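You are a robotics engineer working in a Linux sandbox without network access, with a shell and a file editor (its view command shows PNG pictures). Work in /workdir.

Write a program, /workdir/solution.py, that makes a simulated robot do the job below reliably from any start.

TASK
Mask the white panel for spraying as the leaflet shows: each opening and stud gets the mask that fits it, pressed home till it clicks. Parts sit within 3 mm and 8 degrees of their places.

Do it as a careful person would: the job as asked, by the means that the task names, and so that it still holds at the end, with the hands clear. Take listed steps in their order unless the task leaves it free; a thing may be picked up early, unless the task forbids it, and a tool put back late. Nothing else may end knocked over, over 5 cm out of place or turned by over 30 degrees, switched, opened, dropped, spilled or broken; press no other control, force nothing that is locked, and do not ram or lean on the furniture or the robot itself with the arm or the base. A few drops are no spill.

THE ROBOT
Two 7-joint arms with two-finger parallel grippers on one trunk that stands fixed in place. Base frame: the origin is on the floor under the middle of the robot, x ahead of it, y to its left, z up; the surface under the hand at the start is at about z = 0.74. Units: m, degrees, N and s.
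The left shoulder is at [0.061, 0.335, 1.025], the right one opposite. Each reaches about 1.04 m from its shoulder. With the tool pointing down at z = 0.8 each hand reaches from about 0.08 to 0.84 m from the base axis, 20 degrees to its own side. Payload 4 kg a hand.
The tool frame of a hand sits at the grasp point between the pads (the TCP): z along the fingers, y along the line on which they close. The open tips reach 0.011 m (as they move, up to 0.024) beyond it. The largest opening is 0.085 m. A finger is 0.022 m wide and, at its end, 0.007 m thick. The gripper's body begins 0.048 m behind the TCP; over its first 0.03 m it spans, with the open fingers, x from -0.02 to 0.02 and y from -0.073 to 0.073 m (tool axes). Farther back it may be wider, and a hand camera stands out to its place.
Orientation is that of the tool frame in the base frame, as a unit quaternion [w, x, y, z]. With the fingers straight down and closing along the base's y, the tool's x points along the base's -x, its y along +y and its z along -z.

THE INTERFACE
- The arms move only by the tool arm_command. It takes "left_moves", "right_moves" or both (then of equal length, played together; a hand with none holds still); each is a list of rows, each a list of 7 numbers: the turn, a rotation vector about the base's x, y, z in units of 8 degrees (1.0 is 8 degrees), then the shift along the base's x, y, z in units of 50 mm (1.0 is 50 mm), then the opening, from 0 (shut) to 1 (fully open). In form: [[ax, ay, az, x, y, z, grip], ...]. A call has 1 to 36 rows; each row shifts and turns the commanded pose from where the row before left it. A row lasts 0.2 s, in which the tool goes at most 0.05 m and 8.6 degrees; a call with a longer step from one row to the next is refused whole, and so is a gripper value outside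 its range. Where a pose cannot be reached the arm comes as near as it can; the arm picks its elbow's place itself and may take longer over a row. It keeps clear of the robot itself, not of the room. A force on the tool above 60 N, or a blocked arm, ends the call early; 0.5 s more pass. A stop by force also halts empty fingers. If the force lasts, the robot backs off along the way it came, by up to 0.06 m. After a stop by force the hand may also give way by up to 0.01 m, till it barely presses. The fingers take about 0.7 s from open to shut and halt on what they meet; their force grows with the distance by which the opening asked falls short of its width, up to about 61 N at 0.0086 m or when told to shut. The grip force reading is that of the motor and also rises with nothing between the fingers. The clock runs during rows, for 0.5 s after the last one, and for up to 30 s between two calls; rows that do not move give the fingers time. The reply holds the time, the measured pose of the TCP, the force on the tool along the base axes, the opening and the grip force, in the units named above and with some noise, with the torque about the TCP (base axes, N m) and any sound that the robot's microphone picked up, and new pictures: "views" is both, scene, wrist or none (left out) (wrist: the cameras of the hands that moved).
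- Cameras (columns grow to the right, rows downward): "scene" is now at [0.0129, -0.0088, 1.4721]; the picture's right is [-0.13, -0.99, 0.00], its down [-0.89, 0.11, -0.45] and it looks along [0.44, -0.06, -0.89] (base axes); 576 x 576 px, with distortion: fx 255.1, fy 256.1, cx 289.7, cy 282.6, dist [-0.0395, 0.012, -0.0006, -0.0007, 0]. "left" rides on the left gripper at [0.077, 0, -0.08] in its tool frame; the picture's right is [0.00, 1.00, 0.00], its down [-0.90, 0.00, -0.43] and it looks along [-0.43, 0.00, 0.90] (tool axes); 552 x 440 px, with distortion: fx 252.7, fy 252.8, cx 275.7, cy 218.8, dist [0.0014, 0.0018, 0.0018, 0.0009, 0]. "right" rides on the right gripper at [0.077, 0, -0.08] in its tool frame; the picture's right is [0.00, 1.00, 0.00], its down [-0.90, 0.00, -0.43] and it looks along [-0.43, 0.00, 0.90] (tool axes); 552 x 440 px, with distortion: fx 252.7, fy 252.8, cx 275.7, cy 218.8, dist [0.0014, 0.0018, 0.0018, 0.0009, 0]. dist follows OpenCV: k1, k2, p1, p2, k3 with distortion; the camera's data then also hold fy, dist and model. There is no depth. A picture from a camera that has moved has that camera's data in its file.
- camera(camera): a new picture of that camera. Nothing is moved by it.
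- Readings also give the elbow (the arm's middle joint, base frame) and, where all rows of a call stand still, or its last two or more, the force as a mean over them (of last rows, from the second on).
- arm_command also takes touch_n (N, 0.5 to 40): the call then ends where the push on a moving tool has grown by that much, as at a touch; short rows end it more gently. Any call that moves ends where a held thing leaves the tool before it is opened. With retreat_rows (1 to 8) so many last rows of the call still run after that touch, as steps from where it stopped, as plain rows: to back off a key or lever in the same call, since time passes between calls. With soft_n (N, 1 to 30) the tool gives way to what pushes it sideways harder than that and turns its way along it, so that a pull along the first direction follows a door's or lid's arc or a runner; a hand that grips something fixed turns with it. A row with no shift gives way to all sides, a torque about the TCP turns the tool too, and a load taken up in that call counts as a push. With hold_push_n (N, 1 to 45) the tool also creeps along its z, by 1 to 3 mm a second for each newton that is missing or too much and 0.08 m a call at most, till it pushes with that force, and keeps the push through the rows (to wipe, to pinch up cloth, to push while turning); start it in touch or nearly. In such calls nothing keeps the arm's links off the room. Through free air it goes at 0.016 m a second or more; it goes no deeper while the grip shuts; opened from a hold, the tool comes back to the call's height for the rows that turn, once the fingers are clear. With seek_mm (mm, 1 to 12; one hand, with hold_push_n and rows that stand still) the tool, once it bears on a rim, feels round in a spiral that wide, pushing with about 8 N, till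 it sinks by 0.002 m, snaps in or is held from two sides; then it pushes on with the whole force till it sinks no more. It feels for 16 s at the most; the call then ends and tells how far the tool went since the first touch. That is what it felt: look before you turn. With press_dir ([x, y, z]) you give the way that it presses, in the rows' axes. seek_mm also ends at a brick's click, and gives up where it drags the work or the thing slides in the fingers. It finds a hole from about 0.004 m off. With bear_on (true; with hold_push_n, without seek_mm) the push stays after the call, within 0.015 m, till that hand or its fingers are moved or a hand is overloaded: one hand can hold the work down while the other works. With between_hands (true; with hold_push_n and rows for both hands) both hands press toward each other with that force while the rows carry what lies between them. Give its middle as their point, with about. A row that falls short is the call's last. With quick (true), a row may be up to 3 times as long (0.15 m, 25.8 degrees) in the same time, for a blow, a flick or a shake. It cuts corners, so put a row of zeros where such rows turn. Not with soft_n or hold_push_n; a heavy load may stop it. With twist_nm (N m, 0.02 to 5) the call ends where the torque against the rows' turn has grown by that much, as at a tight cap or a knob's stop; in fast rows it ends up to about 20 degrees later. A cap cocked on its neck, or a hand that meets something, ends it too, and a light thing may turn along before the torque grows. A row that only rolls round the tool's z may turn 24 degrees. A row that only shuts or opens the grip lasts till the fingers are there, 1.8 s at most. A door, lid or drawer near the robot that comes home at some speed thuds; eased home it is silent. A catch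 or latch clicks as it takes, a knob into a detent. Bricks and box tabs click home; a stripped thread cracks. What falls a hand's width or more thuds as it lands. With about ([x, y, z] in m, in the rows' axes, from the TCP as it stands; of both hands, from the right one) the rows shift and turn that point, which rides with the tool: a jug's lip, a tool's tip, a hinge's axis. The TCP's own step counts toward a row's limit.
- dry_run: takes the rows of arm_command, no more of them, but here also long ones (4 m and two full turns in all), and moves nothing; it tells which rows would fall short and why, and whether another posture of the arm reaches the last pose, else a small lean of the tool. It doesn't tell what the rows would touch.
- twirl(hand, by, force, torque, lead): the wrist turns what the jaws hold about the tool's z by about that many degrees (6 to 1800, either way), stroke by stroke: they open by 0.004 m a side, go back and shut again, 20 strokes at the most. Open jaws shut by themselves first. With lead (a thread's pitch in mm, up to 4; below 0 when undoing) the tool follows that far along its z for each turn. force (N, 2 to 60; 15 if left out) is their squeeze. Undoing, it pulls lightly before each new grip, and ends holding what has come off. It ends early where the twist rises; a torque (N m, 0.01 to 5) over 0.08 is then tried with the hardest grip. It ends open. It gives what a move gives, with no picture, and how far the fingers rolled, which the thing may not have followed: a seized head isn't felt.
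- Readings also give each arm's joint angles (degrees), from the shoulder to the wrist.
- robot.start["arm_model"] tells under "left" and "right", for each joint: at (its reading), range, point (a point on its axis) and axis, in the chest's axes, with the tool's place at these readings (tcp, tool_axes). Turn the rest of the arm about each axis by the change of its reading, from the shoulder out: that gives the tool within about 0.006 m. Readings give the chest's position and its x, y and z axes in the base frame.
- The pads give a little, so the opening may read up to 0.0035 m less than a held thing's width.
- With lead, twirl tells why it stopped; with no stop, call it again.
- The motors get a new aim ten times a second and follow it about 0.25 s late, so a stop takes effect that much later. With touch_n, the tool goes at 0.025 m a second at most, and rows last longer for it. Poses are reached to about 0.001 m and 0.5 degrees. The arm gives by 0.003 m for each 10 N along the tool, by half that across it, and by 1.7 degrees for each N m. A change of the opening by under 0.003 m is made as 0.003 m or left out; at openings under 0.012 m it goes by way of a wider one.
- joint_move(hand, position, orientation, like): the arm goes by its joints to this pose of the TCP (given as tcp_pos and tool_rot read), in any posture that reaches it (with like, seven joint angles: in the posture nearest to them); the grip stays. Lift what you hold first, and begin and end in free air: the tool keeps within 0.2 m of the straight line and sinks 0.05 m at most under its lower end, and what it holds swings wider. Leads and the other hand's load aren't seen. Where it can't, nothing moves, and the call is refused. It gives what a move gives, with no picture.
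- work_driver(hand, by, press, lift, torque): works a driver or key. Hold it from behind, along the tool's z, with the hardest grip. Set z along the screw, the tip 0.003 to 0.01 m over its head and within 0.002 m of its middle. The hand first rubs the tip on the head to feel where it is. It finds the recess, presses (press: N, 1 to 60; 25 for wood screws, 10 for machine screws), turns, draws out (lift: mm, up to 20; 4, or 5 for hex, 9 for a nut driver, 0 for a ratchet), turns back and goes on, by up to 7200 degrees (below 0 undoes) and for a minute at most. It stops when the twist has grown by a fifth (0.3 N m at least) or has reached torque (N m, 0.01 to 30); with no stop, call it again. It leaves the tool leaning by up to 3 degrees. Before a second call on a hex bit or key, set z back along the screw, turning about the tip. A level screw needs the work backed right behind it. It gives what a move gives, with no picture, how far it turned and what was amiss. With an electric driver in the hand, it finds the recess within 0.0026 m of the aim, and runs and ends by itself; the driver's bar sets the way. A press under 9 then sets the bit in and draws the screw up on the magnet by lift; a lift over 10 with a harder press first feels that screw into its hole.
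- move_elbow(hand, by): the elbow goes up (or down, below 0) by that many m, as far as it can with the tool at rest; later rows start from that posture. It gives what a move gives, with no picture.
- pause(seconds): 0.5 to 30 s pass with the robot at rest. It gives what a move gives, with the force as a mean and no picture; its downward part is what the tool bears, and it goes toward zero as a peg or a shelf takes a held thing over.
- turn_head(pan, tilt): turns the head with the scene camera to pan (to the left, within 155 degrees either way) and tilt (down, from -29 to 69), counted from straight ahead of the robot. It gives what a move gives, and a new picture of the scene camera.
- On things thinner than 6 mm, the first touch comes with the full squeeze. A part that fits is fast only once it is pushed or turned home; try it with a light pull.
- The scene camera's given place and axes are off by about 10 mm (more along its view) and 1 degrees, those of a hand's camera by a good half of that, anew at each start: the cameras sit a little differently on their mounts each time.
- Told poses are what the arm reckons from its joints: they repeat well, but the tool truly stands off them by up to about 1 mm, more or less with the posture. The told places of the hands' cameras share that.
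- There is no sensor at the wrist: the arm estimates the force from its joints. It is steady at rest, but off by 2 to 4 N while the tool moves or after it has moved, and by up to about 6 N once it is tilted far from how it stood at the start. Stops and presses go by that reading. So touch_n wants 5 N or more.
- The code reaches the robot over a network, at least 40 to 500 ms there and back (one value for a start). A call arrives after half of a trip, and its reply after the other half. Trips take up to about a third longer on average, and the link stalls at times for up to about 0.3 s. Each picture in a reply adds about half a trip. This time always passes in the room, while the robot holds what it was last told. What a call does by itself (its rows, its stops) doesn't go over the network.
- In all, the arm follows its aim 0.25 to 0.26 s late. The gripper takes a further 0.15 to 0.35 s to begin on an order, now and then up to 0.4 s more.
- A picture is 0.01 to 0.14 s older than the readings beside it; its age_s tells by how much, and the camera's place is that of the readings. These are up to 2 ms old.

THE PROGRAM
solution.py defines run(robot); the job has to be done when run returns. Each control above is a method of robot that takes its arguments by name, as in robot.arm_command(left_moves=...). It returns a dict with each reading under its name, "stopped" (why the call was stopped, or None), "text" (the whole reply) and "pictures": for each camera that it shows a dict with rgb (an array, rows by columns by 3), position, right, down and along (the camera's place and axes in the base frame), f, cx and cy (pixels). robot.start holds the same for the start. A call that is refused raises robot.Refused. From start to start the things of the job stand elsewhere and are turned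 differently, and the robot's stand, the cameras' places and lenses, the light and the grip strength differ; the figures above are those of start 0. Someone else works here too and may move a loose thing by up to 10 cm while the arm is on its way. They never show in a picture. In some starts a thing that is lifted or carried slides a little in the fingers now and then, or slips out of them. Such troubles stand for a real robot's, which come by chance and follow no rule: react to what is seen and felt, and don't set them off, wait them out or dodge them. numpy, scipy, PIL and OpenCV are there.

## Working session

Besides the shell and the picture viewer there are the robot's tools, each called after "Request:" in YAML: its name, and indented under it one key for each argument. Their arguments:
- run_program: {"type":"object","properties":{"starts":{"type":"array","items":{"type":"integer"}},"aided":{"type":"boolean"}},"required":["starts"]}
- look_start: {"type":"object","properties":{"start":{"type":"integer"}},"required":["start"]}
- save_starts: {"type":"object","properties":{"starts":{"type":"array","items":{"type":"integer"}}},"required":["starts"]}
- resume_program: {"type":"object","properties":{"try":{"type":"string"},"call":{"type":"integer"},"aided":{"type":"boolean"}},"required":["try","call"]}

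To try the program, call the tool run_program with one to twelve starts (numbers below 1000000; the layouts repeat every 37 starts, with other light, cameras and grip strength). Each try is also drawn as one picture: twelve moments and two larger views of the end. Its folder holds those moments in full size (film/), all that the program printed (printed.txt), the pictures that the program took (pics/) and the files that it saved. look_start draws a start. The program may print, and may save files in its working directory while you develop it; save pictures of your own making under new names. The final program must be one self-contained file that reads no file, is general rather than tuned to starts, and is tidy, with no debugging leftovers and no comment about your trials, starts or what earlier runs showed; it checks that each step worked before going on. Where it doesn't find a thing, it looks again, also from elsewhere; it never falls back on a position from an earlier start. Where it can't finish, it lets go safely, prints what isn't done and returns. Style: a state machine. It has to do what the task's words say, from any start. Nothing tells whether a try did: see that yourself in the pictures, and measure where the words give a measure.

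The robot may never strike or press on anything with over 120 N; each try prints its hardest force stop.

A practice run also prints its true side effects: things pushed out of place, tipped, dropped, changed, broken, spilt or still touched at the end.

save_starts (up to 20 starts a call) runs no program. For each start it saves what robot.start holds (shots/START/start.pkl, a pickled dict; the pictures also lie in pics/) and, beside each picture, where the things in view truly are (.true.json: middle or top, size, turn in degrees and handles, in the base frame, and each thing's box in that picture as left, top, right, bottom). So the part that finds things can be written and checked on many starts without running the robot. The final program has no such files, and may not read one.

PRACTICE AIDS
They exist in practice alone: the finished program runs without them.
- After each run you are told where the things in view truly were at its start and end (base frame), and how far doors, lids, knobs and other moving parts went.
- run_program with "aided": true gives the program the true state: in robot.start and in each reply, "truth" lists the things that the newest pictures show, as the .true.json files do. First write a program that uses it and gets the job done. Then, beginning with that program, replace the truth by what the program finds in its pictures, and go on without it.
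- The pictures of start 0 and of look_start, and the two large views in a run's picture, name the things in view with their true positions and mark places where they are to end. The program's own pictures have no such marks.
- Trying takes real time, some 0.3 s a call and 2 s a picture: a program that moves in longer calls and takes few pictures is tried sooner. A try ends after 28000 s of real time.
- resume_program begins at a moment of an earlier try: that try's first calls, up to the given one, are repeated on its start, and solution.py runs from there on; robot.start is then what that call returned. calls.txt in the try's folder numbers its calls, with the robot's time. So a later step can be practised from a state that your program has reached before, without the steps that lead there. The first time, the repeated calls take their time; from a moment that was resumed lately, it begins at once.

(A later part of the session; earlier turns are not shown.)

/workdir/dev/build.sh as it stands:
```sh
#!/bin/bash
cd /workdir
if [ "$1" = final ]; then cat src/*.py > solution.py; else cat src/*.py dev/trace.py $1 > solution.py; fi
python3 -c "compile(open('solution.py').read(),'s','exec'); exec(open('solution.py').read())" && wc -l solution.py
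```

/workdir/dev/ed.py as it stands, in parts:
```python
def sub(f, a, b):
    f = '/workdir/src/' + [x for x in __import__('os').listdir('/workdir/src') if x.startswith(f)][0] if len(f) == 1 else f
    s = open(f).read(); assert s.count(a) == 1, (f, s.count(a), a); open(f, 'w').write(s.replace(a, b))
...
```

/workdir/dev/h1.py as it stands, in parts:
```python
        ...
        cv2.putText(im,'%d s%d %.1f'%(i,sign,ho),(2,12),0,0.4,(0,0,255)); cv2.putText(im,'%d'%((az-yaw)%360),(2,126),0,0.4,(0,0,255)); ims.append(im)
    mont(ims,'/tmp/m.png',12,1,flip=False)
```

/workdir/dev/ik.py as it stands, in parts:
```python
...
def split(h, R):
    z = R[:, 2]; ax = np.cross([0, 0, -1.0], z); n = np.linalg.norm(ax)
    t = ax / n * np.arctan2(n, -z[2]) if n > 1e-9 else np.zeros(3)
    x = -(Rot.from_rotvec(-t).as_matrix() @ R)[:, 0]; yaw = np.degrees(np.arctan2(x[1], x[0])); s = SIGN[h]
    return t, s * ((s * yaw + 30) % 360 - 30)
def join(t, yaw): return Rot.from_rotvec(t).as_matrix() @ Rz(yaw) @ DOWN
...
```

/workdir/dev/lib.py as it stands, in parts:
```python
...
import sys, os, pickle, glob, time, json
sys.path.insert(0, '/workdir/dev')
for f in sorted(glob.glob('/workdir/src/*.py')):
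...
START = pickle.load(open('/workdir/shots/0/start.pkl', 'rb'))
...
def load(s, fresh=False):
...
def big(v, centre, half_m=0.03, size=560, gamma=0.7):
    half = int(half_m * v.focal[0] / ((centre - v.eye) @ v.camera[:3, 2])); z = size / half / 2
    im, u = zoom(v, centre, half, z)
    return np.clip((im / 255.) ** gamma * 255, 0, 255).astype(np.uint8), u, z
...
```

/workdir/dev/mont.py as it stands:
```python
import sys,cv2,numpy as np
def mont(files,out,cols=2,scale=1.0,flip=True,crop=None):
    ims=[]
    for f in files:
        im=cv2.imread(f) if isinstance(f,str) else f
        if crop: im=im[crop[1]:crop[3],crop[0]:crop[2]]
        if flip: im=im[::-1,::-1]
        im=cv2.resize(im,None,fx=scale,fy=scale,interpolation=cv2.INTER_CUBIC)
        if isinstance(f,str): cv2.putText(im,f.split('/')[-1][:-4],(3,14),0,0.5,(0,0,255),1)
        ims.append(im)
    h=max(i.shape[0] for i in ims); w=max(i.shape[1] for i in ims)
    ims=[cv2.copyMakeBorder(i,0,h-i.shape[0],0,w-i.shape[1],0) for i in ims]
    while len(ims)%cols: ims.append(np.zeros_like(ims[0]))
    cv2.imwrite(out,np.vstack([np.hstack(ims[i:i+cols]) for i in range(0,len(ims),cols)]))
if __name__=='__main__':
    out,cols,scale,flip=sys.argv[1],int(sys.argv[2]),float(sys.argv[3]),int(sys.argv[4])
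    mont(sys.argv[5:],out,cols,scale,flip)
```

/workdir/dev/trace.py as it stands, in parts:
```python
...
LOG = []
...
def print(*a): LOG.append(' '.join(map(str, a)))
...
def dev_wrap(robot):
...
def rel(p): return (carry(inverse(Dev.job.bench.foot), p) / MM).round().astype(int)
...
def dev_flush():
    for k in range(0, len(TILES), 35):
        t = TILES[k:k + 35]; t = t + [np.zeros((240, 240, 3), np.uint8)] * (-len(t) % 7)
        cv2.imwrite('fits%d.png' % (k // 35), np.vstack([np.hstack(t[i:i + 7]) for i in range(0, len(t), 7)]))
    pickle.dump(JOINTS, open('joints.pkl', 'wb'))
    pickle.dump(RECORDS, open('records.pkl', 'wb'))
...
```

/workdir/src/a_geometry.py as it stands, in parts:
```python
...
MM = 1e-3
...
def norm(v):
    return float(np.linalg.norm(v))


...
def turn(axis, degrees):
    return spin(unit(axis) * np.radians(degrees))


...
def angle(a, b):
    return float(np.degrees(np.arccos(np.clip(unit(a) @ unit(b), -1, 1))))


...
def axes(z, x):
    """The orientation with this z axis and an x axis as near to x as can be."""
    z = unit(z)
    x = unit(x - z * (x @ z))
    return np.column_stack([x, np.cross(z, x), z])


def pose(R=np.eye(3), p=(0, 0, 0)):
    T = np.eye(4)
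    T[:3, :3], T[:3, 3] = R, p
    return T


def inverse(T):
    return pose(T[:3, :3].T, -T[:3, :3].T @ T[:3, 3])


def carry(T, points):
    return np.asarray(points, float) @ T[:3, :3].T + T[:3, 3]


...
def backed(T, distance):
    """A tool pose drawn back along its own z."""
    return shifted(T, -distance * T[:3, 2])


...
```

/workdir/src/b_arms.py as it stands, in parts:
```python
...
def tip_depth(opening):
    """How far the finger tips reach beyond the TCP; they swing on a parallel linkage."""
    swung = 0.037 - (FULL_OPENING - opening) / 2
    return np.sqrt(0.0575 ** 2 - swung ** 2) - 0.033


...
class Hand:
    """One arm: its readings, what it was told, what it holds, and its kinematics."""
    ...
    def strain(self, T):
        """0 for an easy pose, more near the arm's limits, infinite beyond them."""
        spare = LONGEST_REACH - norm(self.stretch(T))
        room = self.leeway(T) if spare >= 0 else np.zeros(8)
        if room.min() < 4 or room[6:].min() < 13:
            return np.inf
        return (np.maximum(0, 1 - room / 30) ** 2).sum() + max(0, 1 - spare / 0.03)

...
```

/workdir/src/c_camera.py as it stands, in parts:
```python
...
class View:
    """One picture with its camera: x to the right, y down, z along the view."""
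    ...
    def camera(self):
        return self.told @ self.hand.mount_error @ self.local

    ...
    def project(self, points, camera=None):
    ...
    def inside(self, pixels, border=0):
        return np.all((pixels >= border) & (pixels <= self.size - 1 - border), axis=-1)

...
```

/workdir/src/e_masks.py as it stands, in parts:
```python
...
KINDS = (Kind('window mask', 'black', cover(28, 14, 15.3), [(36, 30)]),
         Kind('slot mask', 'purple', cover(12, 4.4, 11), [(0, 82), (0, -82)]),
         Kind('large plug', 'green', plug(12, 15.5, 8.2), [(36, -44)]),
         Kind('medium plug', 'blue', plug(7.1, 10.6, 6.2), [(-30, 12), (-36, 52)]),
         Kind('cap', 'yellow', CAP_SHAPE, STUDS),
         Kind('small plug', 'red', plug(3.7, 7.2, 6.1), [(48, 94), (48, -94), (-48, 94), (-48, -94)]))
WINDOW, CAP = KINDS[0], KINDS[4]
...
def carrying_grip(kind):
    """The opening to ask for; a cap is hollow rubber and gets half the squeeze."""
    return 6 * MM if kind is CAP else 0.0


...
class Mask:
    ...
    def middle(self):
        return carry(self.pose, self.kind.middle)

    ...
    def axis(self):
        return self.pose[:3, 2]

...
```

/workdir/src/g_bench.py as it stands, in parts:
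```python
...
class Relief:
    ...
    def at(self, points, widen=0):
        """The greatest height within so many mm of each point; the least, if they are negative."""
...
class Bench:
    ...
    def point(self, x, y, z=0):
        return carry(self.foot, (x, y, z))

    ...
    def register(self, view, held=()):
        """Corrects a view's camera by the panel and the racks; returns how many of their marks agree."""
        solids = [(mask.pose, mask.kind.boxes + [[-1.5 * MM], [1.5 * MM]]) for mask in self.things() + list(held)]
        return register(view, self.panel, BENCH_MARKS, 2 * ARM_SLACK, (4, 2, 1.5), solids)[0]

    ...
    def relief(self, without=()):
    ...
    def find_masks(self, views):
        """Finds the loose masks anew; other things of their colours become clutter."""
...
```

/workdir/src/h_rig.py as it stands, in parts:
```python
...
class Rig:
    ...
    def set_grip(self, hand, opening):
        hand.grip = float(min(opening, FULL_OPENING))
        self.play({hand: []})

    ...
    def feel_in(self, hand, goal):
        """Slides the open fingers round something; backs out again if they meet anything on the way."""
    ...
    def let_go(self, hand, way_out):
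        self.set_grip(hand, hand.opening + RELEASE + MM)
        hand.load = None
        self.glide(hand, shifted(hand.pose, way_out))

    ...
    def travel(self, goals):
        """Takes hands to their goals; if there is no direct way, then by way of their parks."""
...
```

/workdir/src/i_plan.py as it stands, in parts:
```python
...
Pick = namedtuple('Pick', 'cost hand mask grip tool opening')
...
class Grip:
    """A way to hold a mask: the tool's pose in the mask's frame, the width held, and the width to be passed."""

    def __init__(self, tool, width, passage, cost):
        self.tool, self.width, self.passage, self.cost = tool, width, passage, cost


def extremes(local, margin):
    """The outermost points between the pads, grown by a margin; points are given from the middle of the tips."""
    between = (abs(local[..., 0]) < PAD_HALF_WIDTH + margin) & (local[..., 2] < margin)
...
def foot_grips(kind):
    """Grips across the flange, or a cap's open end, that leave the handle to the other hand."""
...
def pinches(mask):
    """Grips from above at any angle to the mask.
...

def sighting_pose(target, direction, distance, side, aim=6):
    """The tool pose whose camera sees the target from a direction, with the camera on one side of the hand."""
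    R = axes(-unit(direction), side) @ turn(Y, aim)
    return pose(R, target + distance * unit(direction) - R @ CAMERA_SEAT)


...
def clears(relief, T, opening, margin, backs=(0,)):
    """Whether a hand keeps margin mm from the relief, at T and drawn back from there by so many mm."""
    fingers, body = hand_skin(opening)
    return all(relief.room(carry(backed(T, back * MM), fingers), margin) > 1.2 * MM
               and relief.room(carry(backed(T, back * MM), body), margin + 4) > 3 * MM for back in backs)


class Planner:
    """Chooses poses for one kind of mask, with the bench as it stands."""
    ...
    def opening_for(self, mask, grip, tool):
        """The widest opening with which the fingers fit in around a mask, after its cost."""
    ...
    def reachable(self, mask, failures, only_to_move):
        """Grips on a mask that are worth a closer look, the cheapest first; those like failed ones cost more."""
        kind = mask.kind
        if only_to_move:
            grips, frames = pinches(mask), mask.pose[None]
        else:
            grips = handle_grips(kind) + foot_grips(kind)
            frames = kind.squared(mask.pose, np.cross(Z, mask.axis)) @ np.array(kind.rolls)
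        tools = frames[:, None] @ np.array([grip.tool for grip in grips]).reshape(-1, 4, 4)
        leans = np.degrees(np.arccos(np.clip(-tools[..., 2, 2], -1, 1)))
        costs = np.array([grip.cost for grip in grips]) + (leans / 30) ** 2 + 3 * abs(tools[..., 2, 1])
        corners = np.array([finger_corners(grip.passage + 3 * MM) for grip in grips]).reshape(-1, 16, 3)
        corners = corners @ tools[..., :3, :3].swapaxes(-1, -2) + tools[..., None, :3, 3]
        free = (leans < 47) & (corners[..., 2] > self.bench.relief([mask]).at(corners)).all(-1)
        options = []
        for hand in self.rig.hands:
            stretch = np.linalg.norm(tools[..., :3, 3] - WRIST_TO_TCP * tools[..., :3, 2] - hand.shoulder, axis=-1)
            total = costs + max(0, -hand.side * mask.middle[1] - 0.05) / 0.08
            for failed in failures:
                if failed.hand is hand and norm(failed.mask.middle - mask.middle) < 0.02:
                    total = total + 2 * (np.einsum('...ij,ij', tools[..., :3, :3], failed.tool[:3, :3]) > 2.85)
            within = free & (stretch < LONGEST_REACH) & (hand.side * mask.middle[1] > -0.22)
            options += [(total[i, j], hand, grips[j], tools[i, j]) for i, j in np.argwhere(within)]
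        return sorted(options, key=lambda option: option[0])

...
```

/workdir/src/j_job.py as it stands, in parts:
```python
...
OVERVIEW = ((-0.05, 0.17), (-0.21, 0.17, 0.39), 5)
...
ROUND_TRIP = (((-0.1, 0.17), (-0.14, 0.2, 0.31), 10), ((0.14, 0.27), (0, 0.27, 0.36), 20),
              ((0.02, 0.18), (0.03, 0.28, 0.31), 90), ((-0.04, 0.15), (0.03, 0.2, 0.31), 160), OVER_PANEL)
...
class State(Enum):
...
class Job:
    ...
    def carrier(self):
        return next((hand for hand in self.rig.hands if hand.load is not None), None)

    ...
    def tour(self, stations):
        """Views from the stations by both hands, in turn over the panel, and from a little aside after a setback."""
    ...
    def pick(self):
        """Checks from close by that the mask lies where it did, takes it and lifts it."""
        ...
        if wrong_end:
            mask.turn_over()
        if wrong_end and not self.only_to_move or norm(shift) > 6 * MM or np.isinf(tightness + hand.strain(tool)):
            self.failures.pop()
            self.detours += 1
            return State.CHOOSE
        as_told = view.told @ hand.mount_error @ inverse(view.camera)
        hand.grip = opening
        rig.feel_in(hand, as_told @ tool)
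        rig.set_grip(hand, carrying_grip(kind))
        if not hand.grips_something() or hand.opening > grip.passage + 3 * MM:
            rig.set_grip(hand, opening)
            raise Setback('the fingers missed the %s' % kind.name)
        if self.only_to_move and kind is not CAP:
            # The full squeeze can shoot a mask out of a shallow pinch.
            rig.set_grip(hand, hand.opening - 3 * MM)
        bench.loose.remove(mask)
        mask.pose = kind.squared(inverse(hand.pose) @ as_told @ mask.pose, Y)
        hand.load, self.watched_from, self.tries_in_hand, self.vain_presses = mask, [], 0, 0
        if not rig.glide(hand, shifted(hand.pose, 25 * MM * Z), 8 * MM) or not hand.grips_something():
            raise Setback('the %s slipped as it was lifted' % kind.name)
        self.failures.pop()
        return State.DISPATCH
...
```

View /workdir/runs/037_start23/film.png

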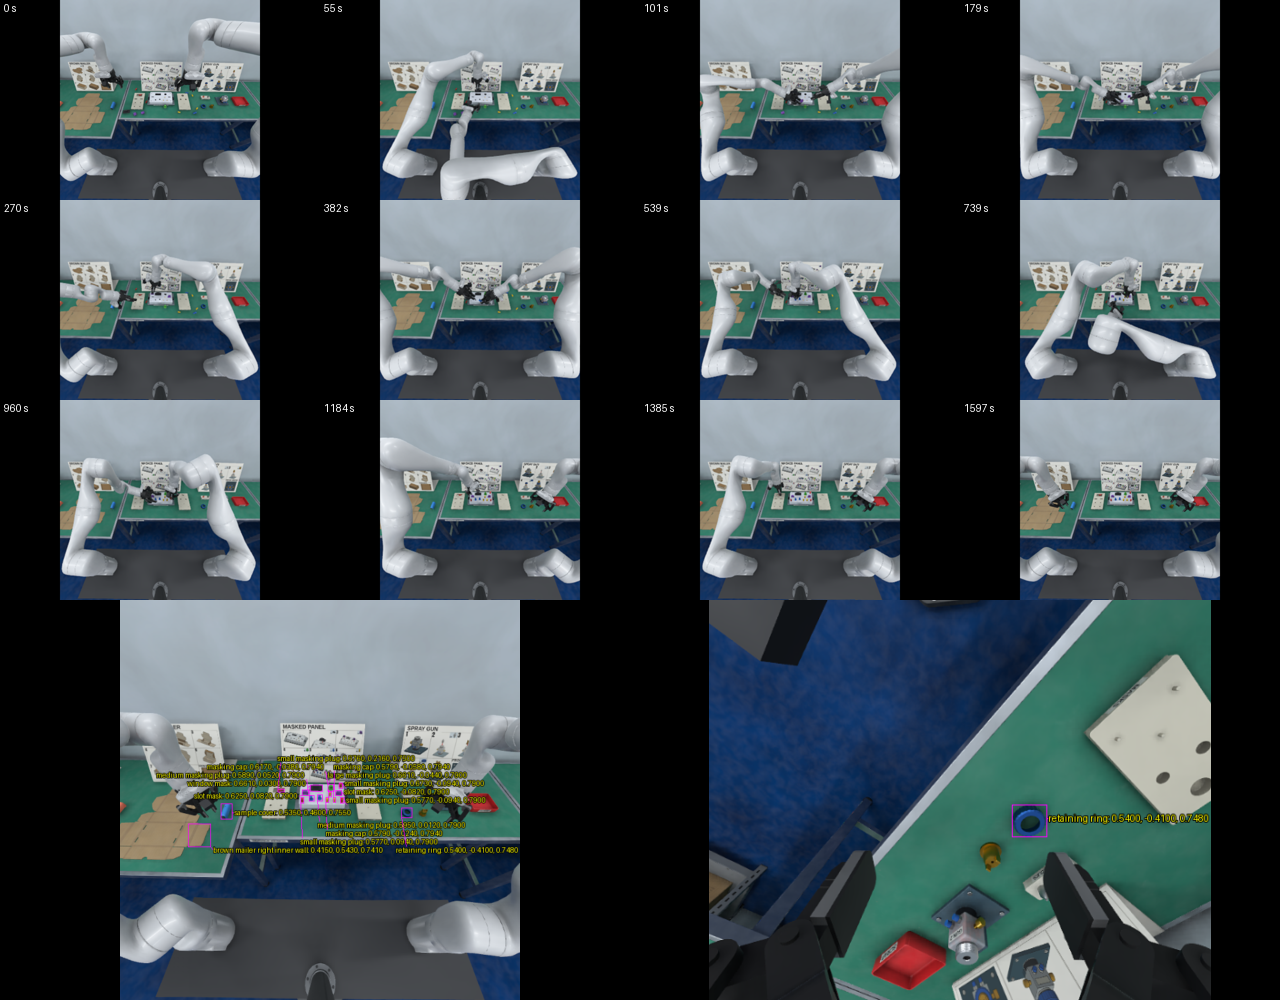

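```bash
cd /workdir; ls runs/037_start23/pics | wc -l; ls runs/037_start23/pics | grep png | tail -130 | tr '\n' ' '; cat runs/037_start23/pics/$(ls runs/037_start23/pics | grep json | tail -1); tail -5 runs/037_start23/calls.txt
```

```text
672
764_left.png 765_right.png 767_left.png 768_right.png 770_left.png 771_right.png 773_left.png 774_right.png 776_left.png 778_right.png 782_left.png 783_right.png 785_left.png 786_right.png 788_left.png 789_right.png 791_left.png 792_right.png 794_left.png 795_right.png 797_left.png 799_right.png 804_left.png 805_right.png 807_left.png 808_right.png 810_left.png 811_right.png 813_left.png 814_right.png 816_left.png 817_right.png 819_left.png 821_right.png 825_left.png 826_right.png 828_left.png 829_right.png 831_left.png 832_right.png 834_left.png 835_right.png 837_left.png 838_right.png 840_left.png 842_right.png 844_left.png 855_left.png 856_right.png 858_left.png 859_right.png 862_left.png 863_right.png 865_left.png 866_right.png 868_left.png 869_right.png 871_left.png 873_right.png 877_left.png 878_right.png 880_left.png 881_right.png 883_left.png 884_right.png 886_left.png 887_right.png 889_left.png 890_right.png 892_left.png 894_right.png 898_left.png 899_right.png 901_left.png 902_right.png 904_left.png 905_right.png 908_left.png 909_right.png 911_left.png 912_right.png 914_left.png 916_right.png 920_left.png 921_right.png 923_left.png 924_right.png 926_left.png 927_right.png 929_left.png 930_right.png 932_left.png 933_right.png 935_left.png 937_right.png 941_left.png 942_right.png 944_left.png 945_right.png 947_left.png 948_right.png 950_left.png 951_right.png 953_left.png 954_right.png 956_left.png 958_right.png 962_left.png 963_right.png 965_left.png 966_right.png 969_left.png 970_right.png 972_left.png 973_right.png 975_left.png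 976_right.png 978_left.png 980_right.png 984_left.png 985_right.png 987_left.png 988_right.png 990_left.png 991_right.png 993_left.png 994_right.png 996_left.png 997_right.png 999_left.png {"position": [0.5381, 0.0255, 0.9474], "right": [-0.6369, 0.6241, -0.4527], "down": [0.4311, 0.7751, 0.4621], "along": [0.6393, 0.0992, -0.7626], "f": 252.7, "cx": 275.7, "cy": 218.8, "fy": 252.8, "dist": [0.0014, 0.0018, 0.0018, 0.0009, 0], "model": "radial", "age_s": 0.041}946 1588.7 s arm_command
947 1591.3 s arm_command
948 1592.7 s arm_command
949 1594.3 s arm_command
950 1597.4 s arm_command
```

```bash
cd /workdir && cat > dev/picview.py <<'E'
import sys; sys.path.insert(0,'/workdir/dev')
from lib import *
def picview(run, name):
    d=json.load(open(f'/workdir/runs/{run}/pics/{name}.json')); d['rgb']=cv2.imread(f'/workdir/runs/{run}/pics/{name}.png')[...,::-1].copy()
    return View(d, Hand('left',START), [])
def names(run):
    return sorted((os.path.basename(p)[:-4] for p in glob.glob(f'/workdir/runs/{run}/pics/*.png') if 'scene' not in p), key=lambda n:int(n.split('_')[0]))
E
cat > /tmp/a.py <<'E'
import sys; sys.path.insert(0,'/workdir/dev')
from picview import *
run='037_start23'; P=np.array([0.675,0.216,0.75]); c=[]
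for n in names(run):
    if 'left' in n:
        v=picview(run,n)
        if v.inside(v.project(P),20) and (P-v.eye)@v.camera[:3,2]>0: c.append((n,norm(v.eye-P)))
print([(n,round(d,2)) for n,d in c if d<0.26])
sel=[n for n,d in c if d<0.22][:4]+[n for n,d in c[:5]][1:]
ims=[]
for n in sel:
    v=picview(run,n); im,u,z=big(v,P,0.045,450,0.9); cv2.putText(im,n,(2,14),0,0.5,(0,0,255)); ims.append(im)
mont(ims,'/tmp/m.png',4,1,flip=False)
E
python3 /tmp/a.py
```

```text
[('149_left', 0.23), ('162_left', 0.23), ('422_left', 0.22), ('456_left', 0.23), ('489_left', 0.2), ('501_left', 0.2), ('708_left', 0.19), ('844_left', 0.19), ('1003_left', 0.19)]
```

View /tmp/m.png

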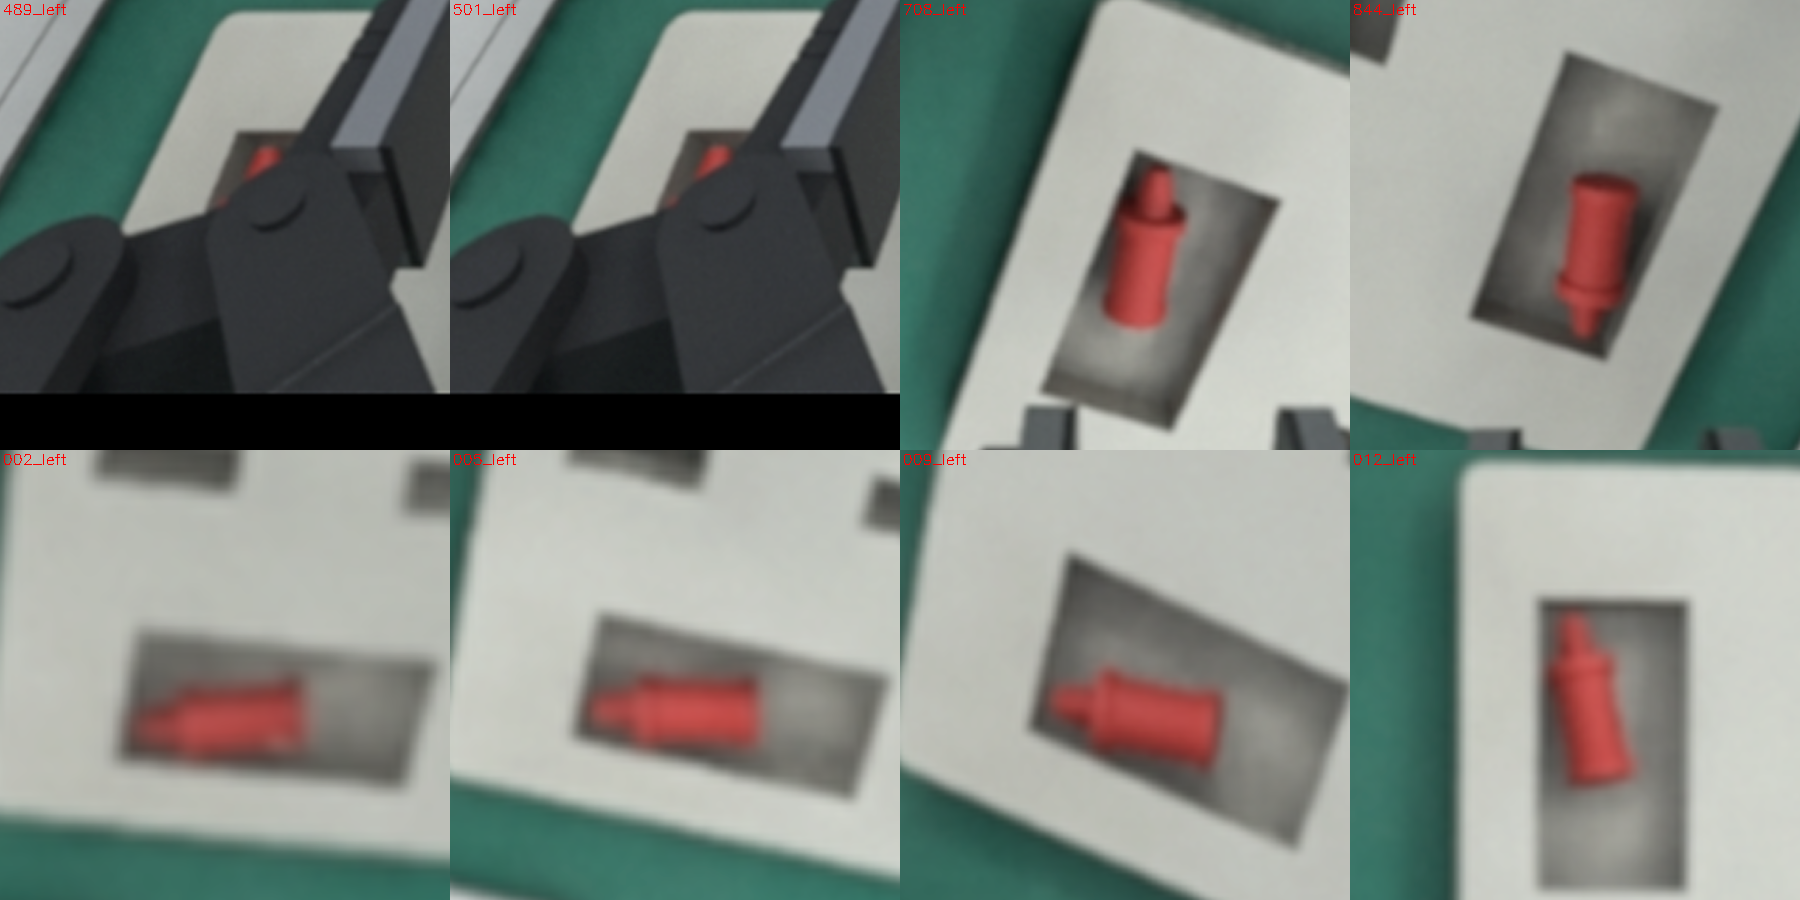

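```bash
cd /workdir && cat dev/ed.py && python3 - <<'E'
import sys; sys.path.insert(0,'/workdir/dev')
from ed import *
sub('i', '''    """A way to hold a mask: the tool's pose in the mask's frame, the width held, and the width to be passed."""

    def __init__(self, tool, width, passage, cost):
        self.tool, self.width, self.passage, self.cost = tool, width, passage, cost
''', '''    """A way to hold a mask: the tool's pose in the mask's frame, the width held, and the width to be passed.

    With sink, the tool goes that much deeper than this pose, so that its tips brush the ground.
    """

    def __init__(self, tool, width, passage, cost, sink=0.0):
        self.tool, self.width, self.passage, self.cost, self.sink = tool, width, passage, cost, sink
''')
sub('i', '''def sighting_pose(''', '''def skims(mask, level):
    """Grips from end to end on what little of a mask stands out of a pocket whose rim is at this level."""
    points = carry(mask.pose, mask.kind.outline)
    proud = points[points[:, 2] > level + MM]
    if mask.middle[2] > level or len(proud) < 4 or abs(mask.axis[2]) > 0.5:
        return []
    R = axes(-Z, np.cross(mask.axis, Z))
    low, high = (proud @ R).min(0), (proud @ R).max(0)
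    width, (x, y, _) = high[1] - low[1], R @ (low + high) / 2
    tool = inverse(mask.pose) @ pose(R, (x, y, level + 2 * MM + tip_depth(width)))
    return [Grip(tool @ pose(turn(Z, half)), width, width + 2 * MM, 2, 2.6 * MM) for half in (0, 180)]


def sighting_pose(''')
sub('i', "grips, frames = pinches(mask), mask.pose[None]", "grips, frames = pinches(mask) + skims(mask, self.bench.ground.at(mask.middle)), mask.pose[None]")
sub('j', '''        rig.feel_in(hand, as_told @ tool)
        rig.set_grip(hand, carrying_grip(kind))
''', '''        rig.feel_in(hand, backed(as_told @ tool, -grip.sink))
        rig.set_grip(hand, grip.width - 3.5 * MM if grip.sink else carrying_grip(kind))
''')
sub('j', "        if self.only_to_move and kind is not CAP:\n", "        if self.only_to_move and kind is not CAP and not grip.sink:\n")
E
cat > dev/pocket.py <<'E'


# ================= DEV: pocket practice =================
rng = np.random.default_rng(SEED if 'SEED' in globals() else 1)
class PocketJob(Job):
    rounds = 0
    KIND = KINDS[5]
    @property
    def next_kind(self): return self.KIND
    def choose(self):
        b = self.bench
        if self.rounds >= ROUNDS: return State.FINISH
        centre = b.point(0.045, 0.225, 0.01)
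        masks = sorted((m for m in b.loose if m.kind is self.KIND), key=lambda m: norm(m.middle - centre))
        inside = norm(masks[0].middle - centre) < 0.035
        self.planner = Planner(self.rig, self.KIND); self.detours = 0
        if inside:
            self.rounds += 1; self.to_pocket = False
            print('ROUND', self.rounds, rel(masks[0].middle), masks[0].axis)
            for self.only_to_move in (False, True):
                self.chosen = self.planner.pick(masks[:1], self.failures, self.only_to_move)
                if self.chosen: break
            else:
                print('NO ROOM'); return State.SURVEY
            print('   sink', self.chosen.grip.sink, 'move', self.only_to_move)
            self.only_to_move = True if self.only_to_move else False
            return State.PICK
        self.failures = []; self.to_pocket = True; self.only_to_move = False
        m = min(masks, key=lambda m: norm(m.middle - b.point(-0.125, 0.03)))
        self.rig.hands, keep = self.rig.hands, self.rig.hands
        best = None
        for cost, hand, grip, tool in self.planner.reachable(m, [], False):
            if hand.name == 'left' and angle(tool[:3, 2], -Z) < 12 and grip in foot_grips(self.KIND) and np.isfinite(hand.strain(tool)):
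                t, o = self.planner.opening_for(m, grip, tool)
                if np.isfinite(t): best = Pick(cost, hand, m, grip, tool, o); break
        self.chosen = best
        return State.PICK if best else State.FINISH
    def dispatch(self):
        if not self.to_pocket:
            print('   LIFTED', self.carrier.opening / MM, self.carrier.squeeze); self.failures = []
            return State.SET_DOWN
        rig, b, hand = self.rig, self.bench, self.carrier
        m = hand.load
        for _ in range(200):
            yaw = rng.choice([90, -90]) + rng.uniform(-1, 1) ** 3 * 50
            now = hand.pose @ m.pose
            R = turn(Z, yaw - np.degrees(np.arctan2(now[1, 2], now[0, 2]))) @ hand.pose[:3, :3]
            p = b.point(0.045 + rng.uniform(-0.008, 0.008), 0.225 + rng.uniform(-0.017, 0.017), 0.0235)
            T = pose(R, p - R @ m.middle)
            pts = carry(inverse(b.foot) @ T @ m.pose, m.kind.outline)
            if np.isfinite(hand.strain(T)) and clears(b.relief(), T, 0.024, 1) and (abs(pts[:, :2] - (0.045, 0.225)) < (0.015, 0.029)).all(): break
        rig.travel({hand: T})
        rig.let_go(hand, 40 * MM * Z)
        return State.SURVEY
    def survey(self):
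        views = self.tour((OVERVIEW,) + ROUND_TRIP[1:3])
        for v in views: self.bench.register(v); v.doubt = 0.8 * MM
        self.bench.find_masks(views)
        return State.CHOOSE
ROUNDS = 6
def run(robot):
    t0 = time.time()
    try: PocketJob(dev_wrap(robot)).run()
    finally:
        dev_flush(); open('log.txt', 'w').write('\n'.join(LOG) + '\n')
        builtins.print('\n'.join(l[:150] for l in LOG if not l.startswith(('not done', '    reg', '    fit', '    found'))))
E
dev/build.sh dev/pocket.py
```

```text
def sub(f, a, b):
    f = '/workdir/src/' + [x for x in __import__('os').listdir('/workdir/src') if x.startswith(f)][0] if len(f) == 1 else f
    s = open(f).read(); assert s.count(a) == 1, (f, s.count(a), a); open(f, 'w').write(s.replace(a, b))
def between(f, a, b, new):
    """replaces from the start of a up to the start of b (or to the end)"""
    f = '/workdir/src/' + [x for x in __import__('os').listdir('/workdir/src') if x.startswith(f)][0] if len(f) == 1 else f
    s = open(f).read(); assert s.count(a) == 1, (f, s.count(a), a); i = s.index(a); j = s.index(b, i + 1) if b else len(s)
    open(f, 'w').write(s[:i] + new + s[j:])
2359 solution.py
```

Request:
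run_program:
  starts: [23,60]
  aided: true

```text
start 23: the program ran to its end; ended at 119 s after 70 calls; force stops 0; side effects: none; picture: runs/038_start23/film.png
truly, at the start (base frame, m): window mask middle [0.474, 0.317, 0.755], turned 97.0 degrees; slot mask middle [0.45, 0.233, 0.748], turned 117.0 degrees; slot mask middle [0.464, 0.164, 0.748], turned -161.0 degrees; large masking plug middle [0.531, -0.04, 0.757], turned 176.0 degrees; medium masking plug middle [0.713, -0.278, 0.749], turned 18.0 degrees; medium masking plug middle [0.467, -0.31, 0.749], turned 152.0 degrees; masking cap middle [0.515, -0.341, 0.746], turned 139.0 degrees; masking cap middle [0.679, -0.332, 0.746], turned 13.0 degrees; masking cap middle [0.475, -0.167, 0.746], turned 77.0 degrees; small masking plug middle [0.76, 0.278, 0.747], turned -19.0 degrees; small masking plug middle [0.712, -0.084, 0.747], turned 95.0 degrees; small masking plug middle [0.675, 0.216, 0.75], turned 180.0 degrees; small masking plug middle [0.591, 0.144, 0.747], turned 164.0 degrees; sample cover middle [0.535, 0.46, 0.755], turned 0.0 degrees; brown mailer right inner wall middle [0.415, 0.543, 0.741], turned to 0.0 degrees (shut 90.0, open 0.0); brown mailer right wall top middle [0.415, 0.575, 0.741], turned to 0.0 degrees (shut 90.0, open 0.0)
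truly, at the end (base frame, m): window mask middle [0.474, 0.317, 0.755], turned 97.0 degrees; slot mask middle [0.45, 0.233, 0.748], turned 117.0 degrees; slot mask middle [0.464, 0.164, 0.748], turned -161.0 degrees; large masking plug middle [0.531, -0.04, 0.757], turned 176.0 degrees; medium masking plug middle [0.713, -0.278, 0.749], turned 18.0 degrees; medium masking plug middle [0.467, -0.31, 0.749], turned 152.0 degrees; masking cap middle [0.515, -0.341, 0.746], turned 139.0 degrees; masking cap middle [0.679, -0.332, 0.746], turned 13.0 degrees; masking cap middle [0.475, -0.167, 0.746], turned 77.0 degrees; small masking plug middle [0.76, 0.278, 0.747], turned -19.0 degrees; small masking plug middle [0.677, 0.214, 0.75], turned 152.0 degrees; small masking plug middle [0.591, 0.144, 0.747], turned 164.0 degrees; sample cover middle [0.535, 0.46, 0.755], turned 0.0 degrees; retaining ring middle [0.54, -0.41, 0.748], turned 90.0 degrees; brown mailer right inner wall middle [0.415, 0.543, 0.741], turned to 0.0 degrees (shut 90.0, open 0.0); air cap middle [0.54, -0.49, 0.758], turned -90.0 degrees
truly, parts that move: brown mailer right inner wall turns from 90 (shut) to 0 (open) degrees: 0 at the start, 0 to 0 on the way, 0 at the end; brown mailer right wall top turns from 90 (shut) to 0 (open) degrees: 0 at the start, 0 to 0 on the way, 0 at the end
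[0 0s] LOCATE 
ROUND 1 [ 50 215  10] [-0.2  1.  -0. ]
   sink 0.0026000000000000003 move True
[19 20s] PICK red [ 50 215  10] tilt 92 left cost 2.0 lean 0 pitch 92 w 24 gap 4.0 MOVE 
pick: the small plug is not where it was
[21 35s] RECOVER 
    hollow 0.28
    hollow 0.06
    hollow 0.19
ROUND 2 [ 50 215  13] [-0.2  1.  -0.2]
   sink 0.0026000000000000003 move True
[32 49s] PICK red [ 50 215  13] tilt 103 left cost 2.0 lean 0 pitch 103 w 34 gap 4.0 MOVE 
pick: the fingers missed the small plug
[38 66s] RECOVER 
    hollow 0.24
    hollow 0.09
    hollow 0.17
ROUND 3 [ 50 214  14] [-0.2  0.9 -0.3]
   sink 0.0026000000000000003 move True
[50 78s] PICK red [ 50 214  14] tilt 105 left cost 4.0 lean 0 pitch 105 w 34 gap 4.0 MOVE 
pick: the fingers missed the small plug
[58 98s] RECOVER 
    hollow 0.34
    hollow 0.12
    hollow 0.14
[69 112s] FINISH

start 60: the program ran to its end; ended at 209 s after 111 calls; force stops 0; side effects: none; picture: runs/038_start60/film.png
truly, at the start (base frame, m): window mask middle [0.474, 0.317, 0.755], turned 97.0 degrees; slot mask middle [0.45, 0.234, 0.748], turned 117.0 degrees; slot mask middle [0.464, 0.165, 0.748], turned -161.0 degrees; large masking plug middle [0.531, -0.04, 0.757], turned 176.0 degrees; medium masking plug middle [0.713, -0.278, 0.749], turned 18.0 degrees; medium masking plug middle [0.467, -0.31, 0.749], turned 152.0 degrees; masking cap middle [0.515, -0.341, 0.746], turned 139.0 degrees; masking cap middle [0.679, -0.331, 0.746], turned 13.0 degrees; masking cap middle [0.475, -0.167, 0.746], turned 77.0 degrees; small masking plug middle [0.76, 0.279, 0.747], turned -19.0 degrees; small masking plug middle [0.675, 0.216, 0.75], turned 180.0 degrees; small masking plug middle [0.591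, 0.144, 0.747], turned 164.0 degrees; sample cover middle [0.535, 0.46, 0.755], turned 0.0 degrees
truly, at the end (base frame, m): window mask middle [0.474, 0.317, 0.755], turned 97.0 degrees; slot mask middle [0.45, 0.234, 0.748], turned 117.0 degrees; slot mask middle [0.464, 0.165, 0.748], turned -161.0 degrees; large masking plug middle [0.531, -0.04, 0.757], turned 176.0 degrees; medium masking plug middle [0.713, -0.278, 0.749], turned 18.0 degrees; medium masking plug middle [0.467, -0.31, 0.749], turned 152.0 degrees; masking cap middle [0.515, -0.341, 0.746], turned 139.0 degrees; masking cap middle [0.679, -0.331, 0.746], turned 13.0 degrees; masking cap middle [0.475, -0.167, 0.746], turned 77.0 degrees; small masking plug middle [0.76, 0.279, 0.747], turned -19.0 degrees; small masking plug middle [0.676, 0.215, 0.75], turned 179.0 degrees; small masking plug middle [0.591, 0.144, 0.747], turned 164.0 degrees; sample cover middle [0.535, 0.46, 0.755], turned 0.0 degrees; retaining ring middle [0.54, -0.41, 0.748], turned 90.0 degrees; brown mailer right inner wall middle [0.415, 0.543, 0.741], turned to 0.0 degrees (shut 90.0, open 0.0); air cap middle [0.54, -0.49, 0.758], turned -90.0 degrees
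truly, parts that move: brown mailer right inner wall turns from 90 (shut) to 0 (open) degrees: 0 at the start, 0 to 0 on the way, 0 at the end; brown mailer right wall top turns from 90 (shut) to 0 (open) degrees: 0 at the start, 0 to 0 on the way, 0 at the end
[0 0s] LOCATE 
ROUND 1 [ 50 215  10] [-0.2  1.  -0. ]
   sink 0.0026000000000000003 move True
[19 24s] PICK red [ 50 215  10] tilt 92 left cost 2.0 lean 0 pitch 92 w 24 gap 4.0 MOVE 
pick: the small plug is not where it was
[21 39s] RECOVER 
    hollow 0.43
    hollow -0.04
    hollow 0.08
ROUND 2 [ 50 216  13] [-0.2  1.  -0.2]
   sink 0.0026000000000000003 move True
[32 55s] PICK red [ 50 216  13] tilt 103 left cost 2.0 lean 0 pitch 103 w 34 gap 4.0 MOVE 
pick: the fingers missed the small plug
[40 75s] RECOVER 
    hollow 0.32
    hollow 0.12
    hollow 0.06
ROUND 3 [ 50 215  13] [-0.2  1.  -0.2]
   sink 0.0026000000000000003 move True
[51 88s] PICK red [ 50 215  13] tilt 101 left cost 4.0 lean 0 pitch 101 w 34 gap 4.0 MOVE 
pick: the fingers missed the small plug
[59 109s] RECOVER 
    hollow 0.32
    hollow 0.06
    hollow 0.03
ROUND 4 [ 50 214  14] [-0.2  0.9 -0.3]
   sink 0.0 move True
[70 125s] PICK red [ 50 214  14] tilt 107 left cost 2.6 lean 12 pitch 118 w 13 gap 4.0 MOVE 
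ROUND 5 [ 51 211  13] [-0.2  0.9 -0.2]
   sink 0.0026000000000000003 move True
[72 134s] PICK red [ 51 211  13] tilt 104 left cost 4.0 lean 0 pitch 104 w 34 gap 4.0 MOVE 
pick: the fingers missed the small plug
[80 149s] RECOVER 
    hollow 0.28
    hollow 0.06
    hollow 0.16
ROUND 6 [ 50 215  13] [-0.2  1.  -0.2]
   sink 0.0026000000000000003 move True
[91 162s] PICK red [ 50 215  13] tilt 103 left cost 6.0 lean 0 pitch 103 w 34 gap 4.0 MOVE 
pick: the fingers missed the small plug
[99 185s] RECOVER 
    hollow 0.36
    hollow -0.04
    hollow 0.10
[110 200s] FINISH
```

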